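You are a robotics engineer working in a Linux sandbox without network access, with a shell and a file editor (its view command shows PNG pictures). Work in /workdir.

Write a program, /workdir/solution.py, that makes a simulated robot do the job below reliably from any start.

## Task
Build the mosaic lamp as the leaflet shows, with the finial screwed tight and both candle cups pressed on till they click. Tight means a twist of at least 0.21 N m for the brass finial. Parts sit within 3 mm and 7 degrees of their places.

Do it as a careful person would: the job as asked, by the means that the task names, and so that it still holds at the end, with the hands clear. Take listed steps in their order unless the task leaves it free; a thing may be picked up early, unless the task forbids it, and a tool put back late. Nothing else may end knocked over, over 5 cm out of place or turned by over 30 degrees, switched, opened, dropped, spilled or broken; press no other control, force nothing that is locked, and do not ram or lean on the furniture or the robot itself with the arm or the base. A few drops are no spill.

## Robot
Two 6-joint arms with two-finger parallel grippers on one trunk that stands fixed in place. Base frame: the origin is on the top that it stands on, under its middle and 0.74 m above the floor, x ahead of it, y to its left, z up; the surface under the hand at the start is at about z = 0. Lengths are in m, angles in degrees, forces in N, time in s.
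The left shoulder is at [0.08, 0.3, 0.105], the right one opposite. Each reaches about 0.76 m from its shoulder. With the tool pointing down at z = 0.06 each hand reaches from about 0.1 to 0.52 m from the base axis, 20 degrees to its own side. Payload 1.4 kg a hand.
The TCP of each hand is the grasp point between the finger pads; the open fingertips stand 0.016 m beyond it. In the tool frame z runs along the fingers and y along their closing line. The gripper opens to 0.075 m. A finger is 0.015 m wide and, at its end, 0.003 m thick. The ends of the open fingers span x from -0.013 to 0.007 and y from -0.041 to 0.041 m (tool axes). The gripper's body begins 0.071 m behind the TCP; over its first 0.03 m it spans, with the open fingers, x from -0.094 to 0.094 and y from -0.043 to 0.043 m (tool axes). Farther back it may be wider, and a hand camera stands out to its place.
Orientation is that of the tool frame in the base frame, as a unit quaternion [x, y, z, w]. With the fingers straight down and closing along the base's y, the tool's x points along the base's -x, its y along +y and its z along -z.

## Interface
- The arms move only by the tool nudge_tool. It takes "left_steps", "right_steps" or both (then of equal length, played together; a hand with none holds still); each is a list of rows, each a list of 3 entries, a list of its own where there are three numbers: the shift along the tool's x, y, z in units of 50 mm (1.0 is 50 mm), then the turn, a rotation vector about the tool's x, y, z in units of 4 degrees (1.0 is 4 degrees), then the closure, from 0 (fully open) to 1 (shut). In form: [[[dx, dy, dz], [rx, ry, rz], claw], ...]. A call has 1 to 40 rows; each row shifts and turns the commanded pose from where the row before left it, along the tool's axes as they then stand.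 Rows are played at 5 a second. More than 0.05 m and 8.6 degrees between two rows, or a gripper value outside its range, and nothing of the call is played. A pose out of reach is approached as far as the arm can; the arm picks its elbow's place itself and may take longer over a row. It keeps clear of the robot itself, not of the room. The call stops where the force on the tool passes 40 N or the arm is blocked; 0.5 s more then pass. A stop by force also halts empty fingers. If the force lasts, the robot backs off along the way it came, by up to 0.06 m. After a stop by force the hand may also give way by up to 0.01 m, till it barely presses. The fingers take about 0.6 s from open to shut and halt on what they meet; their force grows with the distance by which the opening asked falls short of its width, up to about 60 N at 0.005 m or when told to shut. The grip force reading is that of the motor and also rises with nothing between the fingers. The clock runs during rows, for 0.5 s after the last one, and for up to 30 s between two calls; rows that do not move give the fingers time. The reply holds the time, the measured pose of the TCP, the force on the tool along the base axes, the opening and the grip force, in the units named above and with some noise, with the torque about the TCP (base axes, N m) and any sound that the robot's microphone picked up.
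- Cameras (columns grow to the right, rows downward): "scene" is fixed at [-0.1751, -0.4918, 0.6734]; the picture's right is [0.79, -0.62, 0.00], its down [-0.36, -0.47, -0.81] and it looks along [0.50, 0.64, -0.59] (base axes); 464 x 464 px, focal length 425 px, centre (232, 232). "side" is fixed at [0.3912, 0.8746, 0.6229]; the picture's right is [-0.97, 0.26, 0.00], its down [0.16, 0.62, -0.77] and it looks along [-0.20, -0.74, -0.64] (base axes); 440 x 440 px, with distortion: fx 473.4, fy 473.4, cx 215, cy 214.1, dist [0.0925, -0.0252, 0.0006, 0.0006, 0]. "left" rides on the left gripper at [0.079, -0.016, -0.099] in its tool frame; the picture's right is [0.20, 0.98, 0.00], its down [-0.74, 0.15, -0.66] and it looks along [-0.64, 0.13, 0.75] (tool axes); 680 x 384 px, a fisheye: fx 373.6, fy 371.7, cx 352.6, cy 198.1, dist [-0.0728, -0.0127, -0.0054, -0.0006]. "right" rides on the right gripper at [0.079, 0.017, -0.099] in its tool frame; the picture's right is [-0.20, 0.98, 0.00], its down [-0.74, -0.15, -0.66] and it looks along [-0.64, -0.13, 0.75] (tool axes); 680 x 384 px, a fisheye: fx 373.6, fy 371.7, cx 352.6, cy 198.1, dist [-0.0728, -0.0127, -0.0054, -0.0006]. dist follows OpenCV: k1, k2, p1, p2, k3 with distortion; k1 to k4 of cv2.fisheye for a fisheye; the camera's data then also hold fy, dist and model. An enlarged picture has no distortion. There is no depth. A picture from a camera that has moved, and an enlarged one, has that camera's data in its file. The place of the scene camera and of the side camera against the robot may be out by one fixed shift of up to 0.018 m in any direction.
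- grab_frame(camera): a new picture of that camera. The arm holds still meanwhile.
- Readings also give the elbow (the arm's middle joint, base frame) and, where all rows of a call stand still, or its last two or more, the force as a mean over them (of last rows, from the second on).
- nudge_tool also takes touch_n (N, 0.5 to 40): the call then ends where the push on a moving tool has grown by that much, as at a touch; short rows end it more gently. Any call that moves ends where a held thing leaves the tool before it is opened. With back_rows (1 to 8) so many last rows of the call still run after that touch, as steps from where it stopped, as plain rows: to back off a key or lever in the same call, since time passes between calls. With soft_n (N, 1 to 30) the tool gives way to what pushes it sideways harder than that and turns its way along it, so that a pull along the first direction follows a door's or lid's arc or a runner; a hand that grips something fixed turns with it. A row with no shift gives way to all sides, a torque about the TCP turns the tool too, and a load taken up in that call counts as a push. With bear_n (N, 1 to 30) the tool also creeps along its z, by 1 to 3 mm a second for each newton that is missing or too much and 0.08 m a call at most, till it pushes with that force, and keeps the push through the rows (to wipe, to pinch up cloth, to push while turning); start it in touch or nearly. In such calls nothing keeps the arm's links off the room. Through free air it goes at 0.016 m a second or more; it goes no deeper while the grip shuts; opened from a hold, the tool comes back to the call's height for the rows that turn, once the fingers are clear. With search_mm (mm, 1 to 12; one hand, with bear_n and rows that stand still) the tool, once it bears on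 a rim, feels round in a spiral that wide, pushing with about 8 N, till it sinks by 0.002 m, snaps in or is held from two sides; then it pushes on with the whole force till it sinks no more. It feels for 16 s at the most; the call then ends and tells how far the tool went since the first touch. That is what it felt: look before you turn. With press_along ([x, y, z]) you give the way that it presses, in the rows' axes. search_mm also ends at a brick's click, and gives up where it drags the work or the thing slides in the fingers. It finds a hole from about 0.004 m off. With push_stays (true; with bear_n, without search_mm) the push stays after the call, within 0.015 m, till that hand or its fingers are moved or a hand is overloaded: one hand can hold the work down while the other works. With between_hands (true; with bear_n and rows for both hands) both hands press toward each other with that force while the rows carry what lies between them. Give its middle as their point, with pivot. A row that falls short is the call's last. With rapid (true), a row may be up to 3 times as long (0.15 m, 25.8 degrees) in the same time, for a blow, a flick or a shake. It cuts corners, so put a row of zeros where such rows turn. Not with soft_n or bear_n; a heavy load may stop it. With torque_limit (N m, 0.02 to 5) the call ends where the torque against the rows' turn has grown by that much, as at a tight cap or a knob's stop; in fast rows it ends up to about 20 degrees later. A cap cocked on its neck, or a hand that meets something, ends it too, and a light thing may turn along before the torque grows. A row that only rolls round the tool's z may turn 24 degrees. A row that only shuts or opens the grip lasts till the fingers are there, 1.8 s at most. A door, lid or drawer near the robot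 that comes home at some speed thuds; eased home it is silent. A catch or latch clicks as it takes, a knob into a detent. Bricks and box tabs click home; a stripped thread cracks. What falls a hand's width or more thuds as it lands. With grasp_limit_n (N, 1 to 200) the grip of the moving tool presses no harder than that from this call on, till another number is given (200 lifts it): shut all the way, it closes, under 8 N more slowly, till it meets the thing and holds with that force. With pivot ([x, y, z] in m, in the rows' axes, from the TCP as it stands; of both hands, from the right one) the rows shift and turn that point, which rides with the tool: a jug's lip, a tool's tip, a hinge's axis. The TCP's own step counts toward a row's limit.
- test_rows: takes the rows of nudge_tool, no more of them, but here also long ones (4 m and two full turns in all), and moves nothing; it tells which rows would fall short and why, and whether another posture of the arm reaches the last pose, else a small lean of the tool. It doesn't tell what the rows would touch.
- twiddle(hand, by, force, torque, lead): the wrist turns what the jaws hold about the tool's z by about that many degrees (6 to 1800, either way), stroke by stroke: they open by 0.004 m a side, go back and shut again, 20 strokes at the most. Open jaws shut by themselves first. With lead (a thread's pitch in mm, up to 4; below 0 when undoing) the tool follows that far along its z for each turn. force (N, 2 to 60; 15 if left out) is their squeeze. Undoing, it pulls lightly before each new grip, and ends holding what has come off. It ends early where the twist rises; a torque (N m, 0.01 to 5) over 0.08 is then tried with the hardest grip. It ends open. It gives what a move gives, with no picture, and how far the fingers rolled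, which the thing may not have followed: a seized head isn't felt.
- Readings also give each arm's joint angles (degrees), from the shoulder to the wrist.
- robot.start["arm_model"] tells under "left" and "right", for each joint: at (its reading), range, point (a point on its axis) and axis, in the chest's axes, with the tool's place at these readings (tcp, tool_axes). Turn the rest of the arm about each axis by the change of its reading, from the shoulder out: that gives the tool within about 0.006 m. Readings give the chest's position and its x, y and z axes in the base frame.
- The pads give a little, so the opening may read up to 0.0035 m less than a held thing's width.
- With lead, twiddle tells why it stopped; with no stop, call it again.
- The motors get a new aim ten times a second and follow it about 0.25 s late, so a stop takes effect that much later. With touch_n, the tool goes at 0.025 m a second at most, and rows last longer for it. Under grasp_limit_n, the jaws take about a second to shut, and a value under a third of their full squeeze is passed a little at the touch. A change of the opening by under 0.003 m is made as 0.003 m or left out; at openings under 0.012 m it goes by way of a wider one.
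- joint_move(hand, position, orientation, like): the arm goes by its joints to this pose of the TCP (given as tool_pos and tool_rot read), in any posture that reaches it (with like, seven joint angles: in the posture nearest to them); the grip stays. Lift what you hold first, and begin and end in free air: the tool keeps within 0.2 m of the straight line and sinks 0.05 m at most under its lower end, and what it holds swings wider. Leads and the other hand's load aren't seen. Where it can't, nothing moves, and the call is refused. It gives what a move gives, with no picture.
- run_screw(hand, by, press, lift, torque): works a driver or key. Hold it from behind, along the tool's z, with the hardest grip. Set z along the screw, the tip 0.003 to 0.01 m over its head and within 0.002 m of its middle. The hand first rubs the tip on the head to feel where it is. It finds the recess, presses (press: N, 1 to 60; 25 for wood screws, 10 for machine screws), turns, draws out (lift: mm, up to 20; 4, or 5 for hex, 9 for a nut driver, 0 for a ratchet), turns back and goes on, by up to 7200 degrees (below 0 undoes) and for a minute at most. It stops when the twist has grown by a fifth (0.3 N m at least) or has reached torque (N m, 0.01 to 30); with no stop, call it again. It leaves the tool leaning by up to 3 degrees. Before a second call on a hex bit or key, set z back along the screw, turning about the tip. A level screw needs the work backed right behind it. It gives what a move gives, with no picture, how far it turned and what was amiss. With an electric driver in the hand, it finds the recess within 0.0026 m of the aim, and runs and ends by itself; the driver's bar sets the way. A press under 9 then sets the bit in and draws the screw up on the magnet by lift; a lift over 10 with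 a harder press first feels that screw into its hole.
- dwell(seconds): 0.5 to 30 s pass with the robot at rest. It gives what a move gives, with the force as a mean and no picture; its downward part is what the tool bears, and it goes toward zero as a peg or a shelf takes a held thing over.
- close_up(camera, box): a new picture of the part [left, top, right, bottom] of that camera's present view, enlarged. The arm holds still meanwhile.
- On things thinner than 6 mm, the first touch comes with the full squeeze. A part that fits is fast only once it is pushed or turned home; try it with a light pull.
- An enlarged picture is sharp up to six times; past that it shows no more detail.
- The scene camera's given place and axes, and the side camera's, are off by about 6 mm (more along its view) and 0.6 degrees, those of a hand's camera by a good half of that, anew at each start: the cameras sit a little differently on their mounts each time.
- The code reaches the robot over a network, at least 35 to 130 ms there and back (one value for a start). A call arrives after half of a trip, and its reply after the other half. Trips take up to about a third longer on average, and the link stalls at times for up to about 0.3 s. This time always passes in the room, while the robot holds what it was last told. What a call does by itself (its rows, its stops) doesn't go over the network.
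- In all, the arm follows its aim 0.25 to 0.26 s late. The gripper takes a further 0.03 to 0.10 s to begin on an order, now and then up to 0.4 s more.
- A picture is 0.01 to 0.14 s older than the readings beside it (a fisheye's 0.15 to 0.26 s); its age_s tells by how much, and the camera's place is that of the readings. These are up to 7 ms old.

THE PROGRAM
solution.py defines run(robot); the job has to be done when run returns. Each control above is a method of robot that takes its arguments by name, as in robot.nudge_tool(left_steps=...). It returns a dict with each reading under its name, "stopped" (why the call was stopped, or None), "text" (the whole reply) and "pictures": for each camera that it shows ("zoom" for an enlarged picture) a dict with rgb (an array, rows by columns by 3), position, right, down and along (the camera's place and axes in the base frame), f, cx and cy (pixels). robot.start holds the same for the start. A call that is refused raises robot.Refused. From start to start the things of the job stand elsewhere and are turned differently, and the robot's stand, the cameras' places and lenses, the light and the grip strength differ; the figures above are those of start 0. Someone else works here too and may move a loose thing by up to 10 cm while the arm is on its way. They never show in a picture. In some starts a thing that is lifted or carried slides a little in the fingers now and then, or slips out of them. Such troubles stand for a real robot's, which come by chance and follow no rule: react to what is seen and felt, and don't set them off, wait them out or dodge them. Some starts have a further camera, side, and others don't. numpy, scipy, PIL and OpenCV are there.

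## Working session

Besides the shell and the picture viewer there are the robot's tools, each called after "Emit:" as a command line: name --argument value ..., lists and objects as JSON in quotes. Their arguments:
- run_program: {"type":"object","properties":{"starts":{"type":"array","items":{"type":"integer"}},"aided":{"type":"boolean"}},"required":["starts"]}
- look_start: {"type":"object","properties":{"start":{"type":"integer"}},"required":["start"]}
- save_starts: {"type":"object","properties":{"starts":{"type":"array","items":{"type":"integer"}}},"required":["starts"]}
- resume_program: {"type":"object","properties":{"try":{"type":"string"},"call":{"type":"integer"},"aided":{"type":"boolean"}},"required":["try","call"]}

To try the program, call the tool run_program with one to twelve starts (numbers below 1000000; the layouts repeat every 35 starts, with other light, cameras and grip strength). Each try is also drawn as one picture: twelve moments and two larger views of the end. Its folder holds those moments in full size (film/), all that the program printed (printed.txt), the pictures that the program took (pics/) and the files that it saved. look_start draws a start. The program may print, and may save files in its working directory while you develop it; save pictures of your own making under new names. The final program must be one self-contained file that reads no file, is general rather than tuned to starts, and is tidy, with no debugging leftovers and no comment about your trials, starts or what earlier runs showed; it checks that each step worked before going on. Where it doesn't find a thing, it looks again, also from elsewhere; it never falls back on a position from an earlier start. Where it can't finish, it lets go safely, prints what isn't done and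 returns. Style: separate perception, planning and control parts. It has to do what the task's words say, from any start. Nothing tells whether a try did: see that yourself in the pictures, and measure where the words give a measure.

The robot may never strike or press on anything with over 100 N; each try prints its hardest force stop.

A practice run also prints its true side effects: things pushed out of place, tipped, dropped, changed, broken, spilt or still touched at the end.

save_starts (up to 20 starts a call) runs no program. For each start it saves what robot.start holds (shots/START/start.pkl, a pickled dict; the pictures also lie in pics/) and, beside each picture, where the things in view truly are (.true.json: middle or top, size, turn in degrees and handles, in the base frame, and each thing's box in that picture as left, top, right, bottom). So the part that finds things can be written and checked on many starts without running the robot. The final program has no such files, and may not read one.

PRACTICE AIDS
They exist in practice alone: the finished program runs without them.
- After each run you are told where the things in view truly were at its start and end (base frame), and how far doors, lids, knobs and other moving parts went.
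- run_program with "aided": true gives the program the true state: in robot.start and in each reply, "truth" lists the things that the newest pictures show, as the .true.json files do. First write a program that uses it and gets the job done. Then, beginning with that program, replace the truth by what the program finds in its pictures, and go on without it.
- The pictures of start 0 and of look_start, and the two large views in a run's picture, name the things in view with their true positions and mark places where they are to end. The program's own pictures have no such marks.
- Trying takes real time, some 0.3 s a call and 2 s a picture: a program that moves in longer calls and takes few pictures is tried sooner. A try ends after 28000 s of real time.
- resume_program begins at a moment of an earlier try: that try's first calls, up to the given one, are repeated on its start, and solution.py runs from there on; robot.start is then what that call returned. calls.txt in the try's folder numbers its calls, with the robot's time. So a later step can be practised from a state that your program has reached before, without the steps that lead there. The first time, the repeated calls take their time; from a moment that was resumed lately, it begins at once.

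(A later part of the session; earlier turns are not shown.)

View /workdir/view/m1.png

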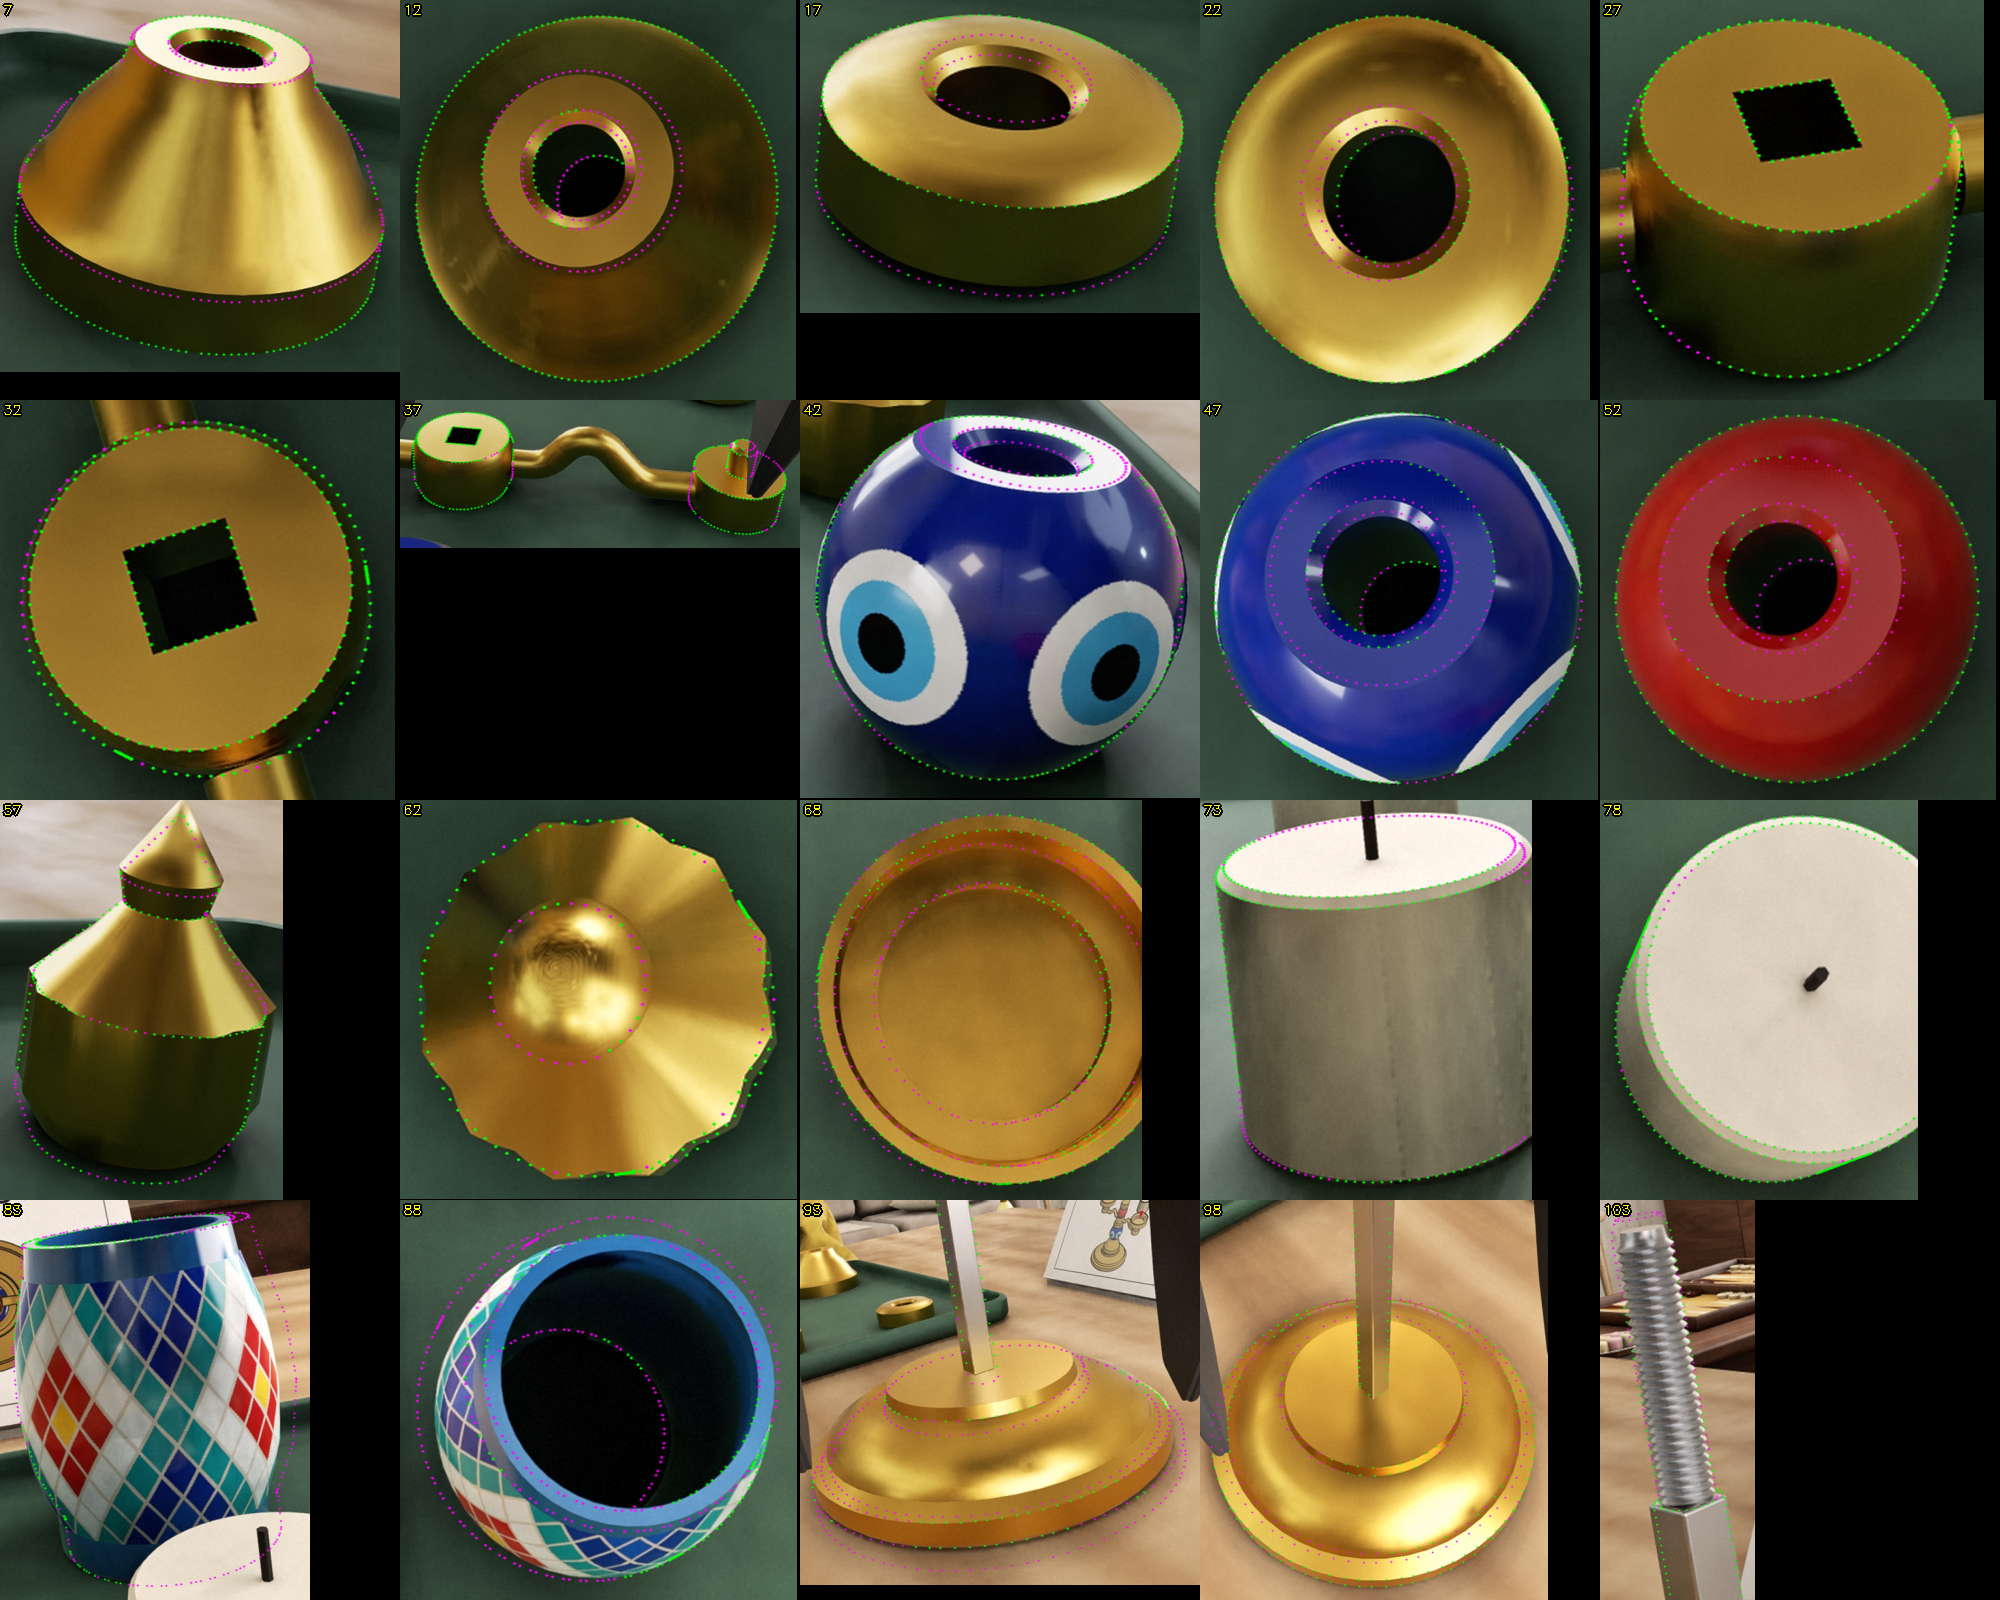

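```bash
cd /workdir && ls -la . src dev tools runs && wc -l src/* dev/*
```

```text
.:
total 52
drwxr-xr-x 10 agent agent 4096 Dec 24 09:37 .
drwxr-xr-x 22 root  root  4096 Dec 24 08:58 ..
drwxr-xr-x  2 agent agent 4096 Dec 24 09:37 dev
drwxr-xr-x  2 agent agent 4096 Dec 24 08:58 pics
drwxr-xr-x  7 agent agent 4096 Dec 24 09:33 runs
drwxr-xr-x 42 agent agent 4096 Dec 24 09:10 shots
-rw-r--r--  1 agent agent 5649 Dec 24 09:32 solution.py
drwxr-xr-x  2 agent agent 4096 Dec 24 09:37 src
drwxr-xr-x  3 agent agent 4096 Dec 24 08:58 start0
drwxr-xr-x  2 agent agent 4096 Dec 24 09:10 tools
drwxr-xr-x  2 agent agent 4096 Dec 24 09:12 view

dev:
total 52
drwxr-xr-x  2 agent agent 4096 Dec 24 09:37 .
drwxr-xr-x 10 agent agent 4096 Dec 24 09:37 ..
-rw-r--r--  1 agent agent 4105 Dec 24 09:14 base0.py
-rw-r--r--  1 agent agent 1749 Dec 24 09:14 e1.py
-rw-r--r--  1 agent agent 2874 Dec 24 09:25 e2.py
-rw-r--r--  1 agent agent 1544 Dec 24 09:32 e3.py
-rw-r--r--  1 agent agent 2889 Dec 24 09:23 fitk.py
-rw-r--r--  1 agent agent  931 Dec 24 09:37 lib.py
-rw-r--r--  1 agent agent  993 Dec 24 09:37 prof.py
-rw-r--r--  1 agent agent 1724 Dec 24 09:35 rect.py
-rw-r--r--  1 agent agent 4734 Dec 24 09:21 sfm.py

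runs:
total 28
drwxr-xr-x  7 agent agent 4096 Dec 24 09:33 .
drwxr-xr-x 10 agent agent 4096 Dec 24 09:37 ..
drwxr-xr-x  4 agent agent 4096 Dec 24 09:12 003_start0
drwxr-xr-x  4 agent agent 4096 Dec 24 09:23 004_start1
drwxr-xr-x  4 agent agent 4096 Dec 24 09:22 004_start9
drwxr-xr-x  4 agent agent 4096 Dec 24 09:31 005_start9
drwxr-xr-x  4 agent agent 4096 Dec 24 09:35 006_start9

src:
total 40
drwxr-xr-x  2 agent agent 4096 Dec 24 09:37 .
drwxr-xr-x 10 agent agent 4096 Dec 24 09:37 ..
-rw-r--r--  1 agent agent  720 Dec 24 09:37 00_head.py
-rw-r--r--  1 agent agent 4477 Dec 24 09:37 10_geometry.py
-rw-r--r--  1 agent agent 6605 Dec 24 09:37 20_shapes.py
-rw-r--r--  1 agent agent 1734 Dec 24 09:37 21_parts.py
-rw-r--r--  1 agent agent 7907 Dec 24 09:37 30_vision.py

tools:
total 12
drwxr-xr-x  2 agent agent 4096 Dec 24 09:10 .
drwxr-xr-x 10 agent agent 4096 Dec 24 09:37 ..
-rw-r--r--  1 agent agent  978 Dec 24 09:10 montage.py
   22 src/00_head.py
  124 src/10_geometry.py
  125 src/20_shapes.py
   29 src/21_parts.py
  150 src/30_vision.py
   79 dev/base0.py
   34 dev/e1.py
   43 dev/e2.py
   28 dev/e3.py
   47 dev/fitk.py
   15 dev/lib.py
   16 dev/prof.py
   24 dev/rect.py
   74 dev/sfm.py
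  810 total
```

```bash
cd /workdir && cat src/00_head.py src/10_geometry.py src/20_shapes.py src/21_parts.py
```

```text
"""Builds the mosaic lamp of the leaflet with a two-armed robot.

The hand cameras find every part by fitting its outline.  The same fits calibrate the
arms, so that the true place of the fingers, of what they hold and of the lamp is known
to a fraction of a millimetre.  Each step is checked before the next one begins.

Parts of this file: geometry, perception, planning, control, the job.
Lengths are in metres and angles in radians, unless a name or a comment says otherwise.
"""
from dataclasses import dataclass, field
from itertools import product

import cv2
import numpy as np
from scipy.spatial.transform import Rotation

MM = 0.001
DEG = np.pi / 180
UP = np.array([0.0, 0.0, 1.0])
HANDS = ("left", "right")


# ======================================================================================
# Geometry: poses and the arms' kinematics
# ======================================================================================

def pose(position=(0, 0, 0), turn=None):
    """A 4 x 4 pose from a position and a rotation vector or matrix."""
    result = np.eye(4)
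    result[:3, 3] = position
    if turn is not None:
        turn = np.asarray(turn, float)
        result[:3, :3] = turn if turn.ndim == 2 else cv2.Rodrigues(turn)[0]
    return result


def inverse(frame):
    return pose(-frame[:3, :3].T @ frame[:3, 3], frame[:3, :3].T)


def apply(frame, points):
    return np.asarray(points) @ frame[:3, :3].T + frame[:3, 3]


def moved(frame, shift, turn=(0, 0, 0)):
    """The pose shifted, and turned about its own origin, along its parent's axes."""
    return pose(frame[:3, 3] + shift, pose(turn=turn)[:3, :3] @ frame[:3, :3])


def difference(a, b):
    """The shift and turn, as one 6-vector, that bring pose b to pose a (see moved)."""
    turn = Rotation.from_matrix(a[:3, :3] @ b[:3, :3].T).as_rotvec()
    return np.r_[a[:3, 3] - b[:3, 3], turn]


def unit(vectors):
    return vectors / np.maximum(np.linalg.norm(vectors, axis=-1, keepdims=True), 1e-12)


def length(vector):
    return float(np.linalg.norm(vector))


def turn_between(a, b):
    """The shortest rotation vector that turns direction a into direction b."""
    axis = np.cross(a, b)
    return unit(axis) * np.arctan2(length(axis), np.dot(a, b))


def tilt_of(frame):
    return float(np.arccos(np.clip(frame[2, 2], -1, 1)))


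def yaw_of(frame):
    return float(np.arctan2(frame[1, 0], frame[0, 0]))


def wrap(angle, period=2 * np.pi):
    return (angle + period / 2) % period - period / 2


def lever(arm):
    """Maps a shift and turn about one point to the same motion about a point `arm` away."""
    result = np.eye(6)
    result[:3, 3:] = np.cross(arm, np.eye(3))
    return result


# Joint angles count from: upper arm upright, forearm ahead, fingers down.  Each link is
# the way to a joint from the one before, and that joint's axis.
ARM_BASE = {"left": np.array([0.06, 0.3, 0.105]), "right": np.array([0.06, -0.3, 0.105])}
LINKS = (((0, 0, 0), 2), ((0.02, 0, 0), 1), ((0, 0, 0.264), 1), ((0.245, 0, 0.06), 1),
         ((0, 0, -0.074), 0), ((0, 0, 0), 2))
FLANGE = pose((-0.044, 0, -0.1663), np.diag([-1.0, 1.0, -1.0]))
JOINT_LOW = np.array([-148, -88, -88, -178, -88, -118]) * DEG
JOINT_HIGH = np.array([148, 118, 85, -2, 88, 118]) * DEG


def arm_chain(hand, joints):
    """The tool's pose, and a point on each joint's axis with that axis."""
    frame, points, axes = pose(ARM_BASE[hand]), [], []
    for angle, (way, axis) in zip(joints, LINKS):
        frame = frame @ pose(way, np.eye(3)[axis] * angle)
        points.append(frame[:3, 3])
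        axes.append(frame[:3, axis])
    return frame @ FLANGE, np.array(points), np.array(axes)


def tool_pose(hand, joints):
    return arm_chain(hand, joints)[0]


def jacobian(hand, joints):
    """The tool's shift and turn for each joint's turn (6 x 6)."""
    tool, points, axes = arm_chain(hand, joints)
    return np.vstack([np.cross(axes, tool[:3, 3] - points).T, axes.T])


def joints_for(hand, tool):
    """The elbow-up joint angles for a tool pose, or None if it is too far away."""
    wrist = tool @ inverse(FLANGE)
    x, y, z = wrist[:3, 3] - ARM_BASE[hand]
    swing = np.arctan2(y, x)
    rest = pose(turn=-swing * UP)[:3, :3] @ wrist[:3, :3]
    pitch = np.arctan2(rest[0, 2], rest[2, 2])
    upper, fore, drop = (length(LINKS[i][0]) for i in (2, 3, 4))
    out = np.hypot(x, y) - LINKS[1][0][0] + drop * np.sin(pitch)
    up = z + drop * np.cos(pitch)
    reach = np.hypot(out, up)
    if not 0.05 < reach < upper + fore - 0.002:
        return None
    shoulder = np.arctan2(out, up) - np.arccos(
        (upper ** 2 + reach ** 2 - fore ** 2) / (2 * upper * reach))
    forearm = np.arctan2(LINKS[3][0][2], LINKS[3][0][0]) - np.arctan2(
        up - upper * np.cos(shoulder), out - upper * np.sin(shoulder))
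    return np.array([swing, shoulder, forearm - shoulder, pitch - forearm,
                     -np.arcsin(np.clip(rest[1, 2], -1, 1)), np.arctan2(rest[1, 0], rest[1, 1])])


def joint_room(joints):
    """How far the joint nearest to its end is from it; below 0 if out of reach."""
    if joints is None:
        return -np.pi
    return float(min((joints - JOINT_LOW).min(), (JOINT_HIGH - joints).min()))


# ======================================================================================
# Geometry: the shapes of the lamp's parts and of the gripper
# ======================================================================================

class Lathe:
    """A solid of revolution about z.

    The profile lists (radius, height) in mm, from the bottom outward, upward and inward.
    A third number marks a corner that shows as an edge, and says how round it is, in mm.
    """
    CELL, BORDER = 0.1 * MM, 6 * MM

    def __init__(self, profile, x=0.0, blur=0.1):
        self.origin = np.array([x * MM, 0, 0])
        self.corners = np.array([corner[:2] for corner in profile]) * MM
        self.blur = blur * MM
        self.radius, self.top = self.corners.max(0)
        self.bottom = self.corners[:, 1].min()
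        self.centre = self.origin + UP * (self.top + self.bottom) / 2
        self.extent = np.hypot(self.radius, (self.top - self.bottom) / 2)
        sides = np.roll(self.corners, -1, 0) - self.corners
        normals = unit(sides[:, ::-1] * [1, -1])
        rings, walls = [], []
        for i, (r, z) in enumerate(self.corners):
            sharp = len(profile[i]) > 2
            for angle in np.linspace(0, 2 * np.pi, int(2 * np.pi * r / MM), endpoint=False):
                rings.append([r, z, angle, *normals[i - 1], *normals[i], sharp,
                              profile[i][2] * MM if sharp else self.blur, i])
            count = round(length(sides[i]) / MM) if normals[i, 0] > 0.05 else 0
            for share in (np.arange(count) + 0.5) / max(count, 1):
                walls.append([*(self.corners[i] + share * sides[i]), *normals[i], i + share])
        self.rings, self.walls = np.array(rings).T, np.array(walls).T
        size = (self.corners.max(0) - [0, self.bottom] + 2 * self.BORDER) / self.CELL
        solid = np.zeros(size[::-1].astype(int), np.uint8)
        outline = (self.corners - [0, self.bottom] + self.BORDER) / self.CELL
        outline[self.corners[:, 0] == 0, 0] = 0
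        cv2.fillPoly(solid, [outline.round().astype(np.int32)], 1)
        self.depths = self.CELL * (cv2.distanceTransform(1 - solid, cv2.DIST_L2, 5)
                                   - cv2.distanceTransform(solid, cv2.DIST_L2, 5))

    def distance(self, points):
        """Distance from the surface, below 0 inside; it levels off at BORDER."""
        x, y, z = np.moveaxis(points - self.origin, -1, 0)
        rows, columns = self.depths.shape
        row = np.clip((z - self.bottom + self.BORDER) / self.CELL + 0.5, 0, rows - 1)
        column = np.clip((np.hypot(x, y) + self.BORDER) / self.CELL + 0.5, 0, columns - 1)
        return self.depths[row.astype(int), column.astype(int)]

    def edges(self, eye):
        """Rows of point, direction and blur along the edges and the outline seen from eye."""
        x, y, height = eye - self.origin
        away, bearing = max(np.hypot(x, y), 1e-6), np.arctan2(y, x)
        r, z, angle, r1, z1, r2, z2, sharp, blur, tag = self.rings
        out, up = away * np.cos(angle - bearing) - r, height - z
        before, after = r1 * out + z1 * up > 0, r2 * out + z2 * up > 0
        cos, sin = np.cos(angle), np.sin(angle)
        found = [np.c_[r * cos, r * sin, z, -sin, cos, 0 * r, blur, tag]
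                 [np.where(sharp > 0, before | after, before != after)]]
        r, z, nr, nz, tag = self.walls
        grazing = (nr * r - nz * (height - z)) / (nr * away)
        for side in (-1, 1):
            angle = bearing + side * np.arccos(np.clip(grazing, -1, 1))
            cos, sin = np.cos(angle), np.sin(angle)
            found.append(np.c_[r * cos, r * sin, z, -nz * cos, -nz * sin, nr,
                               0 * r + self.blur, tag][abs(grazing) < 1])
        found = np.vstack(found)
        found[:, :3] += self.origin
        return found


def hides(solid, points, eye, margin):
    """Which points the solid, grown by margin, hides from the eye (all in its frame)."""
    rays = unit(eye - points)
    middle = ((solid.centre - points) * rays).sum(1)
    miss = np.linalg.norm(points + rays * middle[:, None] - solid.centre, axis=1)
    half = np.sqrt(np.maximum((solid.extent + abs(margin)) ** 2 - miss ** 2, 0))
    near = np.maximum(middle - half, 3 * abs(margin))
    far = np.minimum(middle + half, np.linalg.norm(eye - points, axis=1))
    crossing = far > near
    steps = near[crossing, None] + np.outer((far - near)[crossing], np.linspace(0, 1, 64) ** 1.5)
    probes = points[crossing, None] + rays[crossing, None] * steps[..., None]
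    crossing[crossing] = (solid.distance(probes) < margin).any(1)
    return crossing


class Shape:
    """Solids of revolution, and straight edges given by their ends in mm."""

    def __init__(self, *solids, lines=(), turn_period=0.0):
        self.solids, self.turn_period = solids, turn_period
        self.height = max(solid.top for solid in solids)
        self.radius = max(abs(solid.origin[0]) + solid.radius for solid in solids)
        self.middle = UP * self.height / 2
        self.lines = np.zeros((0, 8))
        for start, end in np.array(lines, float) * MM:
            for share in np.linspace(0.1, 0.9, round(length(end - start) / MM)):
                row = np.r_[start + share * (end - start), unit(end - start), 0.05 * MM, -1]
                self.lines = np.vstack([self.lines, row])
        circle = np.linspace(0, 2 * np.pi, 16, endpoint=False)
        self.hull = np.vstack([solid.origin + np.c_[r * np.cos(circle), r * np.sin(circle),
                                                    np.full(16, z)]
                               for solid in solids for r, z in solid.corners])

    def edges(self, eye):
        found = np.vstack([self.lines] + [solid.edges(eye) + np.r_[np.zeros(7), 100 * k] for k, solid in enumerate(self.solids)])
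        return found[~self.hides(found[:, :3], eye, -0.25 * MM)]

    def hides(self, points, eye, margin):
        return np.any([hides(solid, points, eye, margin) for solid in self.solids], axis=0)


def bead(radius, height, mouth, bore):
    limit = np.arcsin(height / 2 / radius)
    ball = [(radius * np.cos(a), height / 2 + radius * np.sin(a))
            for a in np.linspace(-limit, limit, 15)]
    sink = mouth - bore
    return Shape(Lathe([(bore, sink, 0.05), (mouth, 0, 0.05), (*ball[0], 0.1), *ball[1:-1],
                        (*ball[-1], 0.1), (mouth, height, 0.05), (bore, height - sink, 0.05)]))


def square(side, z):
    corners = [(x * side / 2, y * side / 2, z) for x, y in ((1, 1), (-1, 1), (-1, -1), (1, -1))]
    return list(zip(corners, corners[1:] + corners[:1]))


PEG_X = 80
PAD = [(0, 0), (13, 0), (13, 12, 0.05), (3.7, 12, 0.2), (3.7, 19.5, 0.1), (2.7, 21, 0.05), (0, 21)]
SHAPES = {
    "foot": Shape(
        Lathe([(0, 0), (62, 0), (62, 7, 0.1), (58, 12, 0.1), (55, 12, .3), (50, 19), (42, 24), (34, 26, 0.1),
               (33, 30, 0.1), (0, 30)], blur=0.3),
        Lathe([(0, 30), (4.8, 30), (4.8, 120), (0, 120)], blur=1.0),
        Lathe([(0, 120), (3.9, 120), (3.9, 157), (3.0, 159, 0.05), (0, 159)], blur=0.2),
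        turn_period=90 * DEG),
    "bell": Shape(Lathe([(6.7, 0), (28, 0), (28, 8, 0.05), (24, 17), (15, 27), (13.5, 32, 0.05),
                         (8, 32, 0.05), (6.7, 30.5, 0.05)], blur=0.2)),
    "blue bead": bead(20.5, 34, 7.7, 6.4),
    "collar": Shape(Lathe([(6.7, 0), (17, 0), (17, 9, 0.05), (12, 12), (8, 12, 0.05),
                           (6.7, 10.5, 0.05)], blur=0.2)),
    "bracket": Shape(
        Lathe([(0, 0), (13, 0), (14.2, 3), (14.2, 13), (13, 16, 0.05), (0, 16)], blur=0.3),
        Lathe(PAD, -PEG_X, blur=0.2), Lathe(PAD, PEG_X, blur=0.2), lines=square(8.7, 16),
        turn_period=180 * DEG),
    "red bead": bead(15.5, 24, 6.0, 4.8),
    "finial": Shape(Lathe([(0, 0), (11, 0), (13.4, 5), (13.4, 18, 0.4), (4.6, 28, 0.1),
                           (5.6, 31, 0.05), (0, 39)], blur=0.3)),
    "cup": Shape(Lathe([(0, 0), (11, 0), (11, 12), (28, 14), (28, 27, 0.05), (25.5, 27, 0.05),
                        (25.5, 19, 0.1), (19, 19, 0.1), (19, 16, 0.1), (0, 16)], blur=0.2)),
    "candle": Shape(Lathe([(0, 0), (18, 0), (18, 31, 0.05), (17, 32, 0.05), (0, 32)])),
    "shade": Shape(Lathe([(21.5, 0), (24.5, 0), (24.5, 9), (29, 20), (31, 34), (30, 48), (26, 62),
                          (24.5, 70, 0.05), (21.5, 70, 0.05)], blur=0.2)),
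}
```

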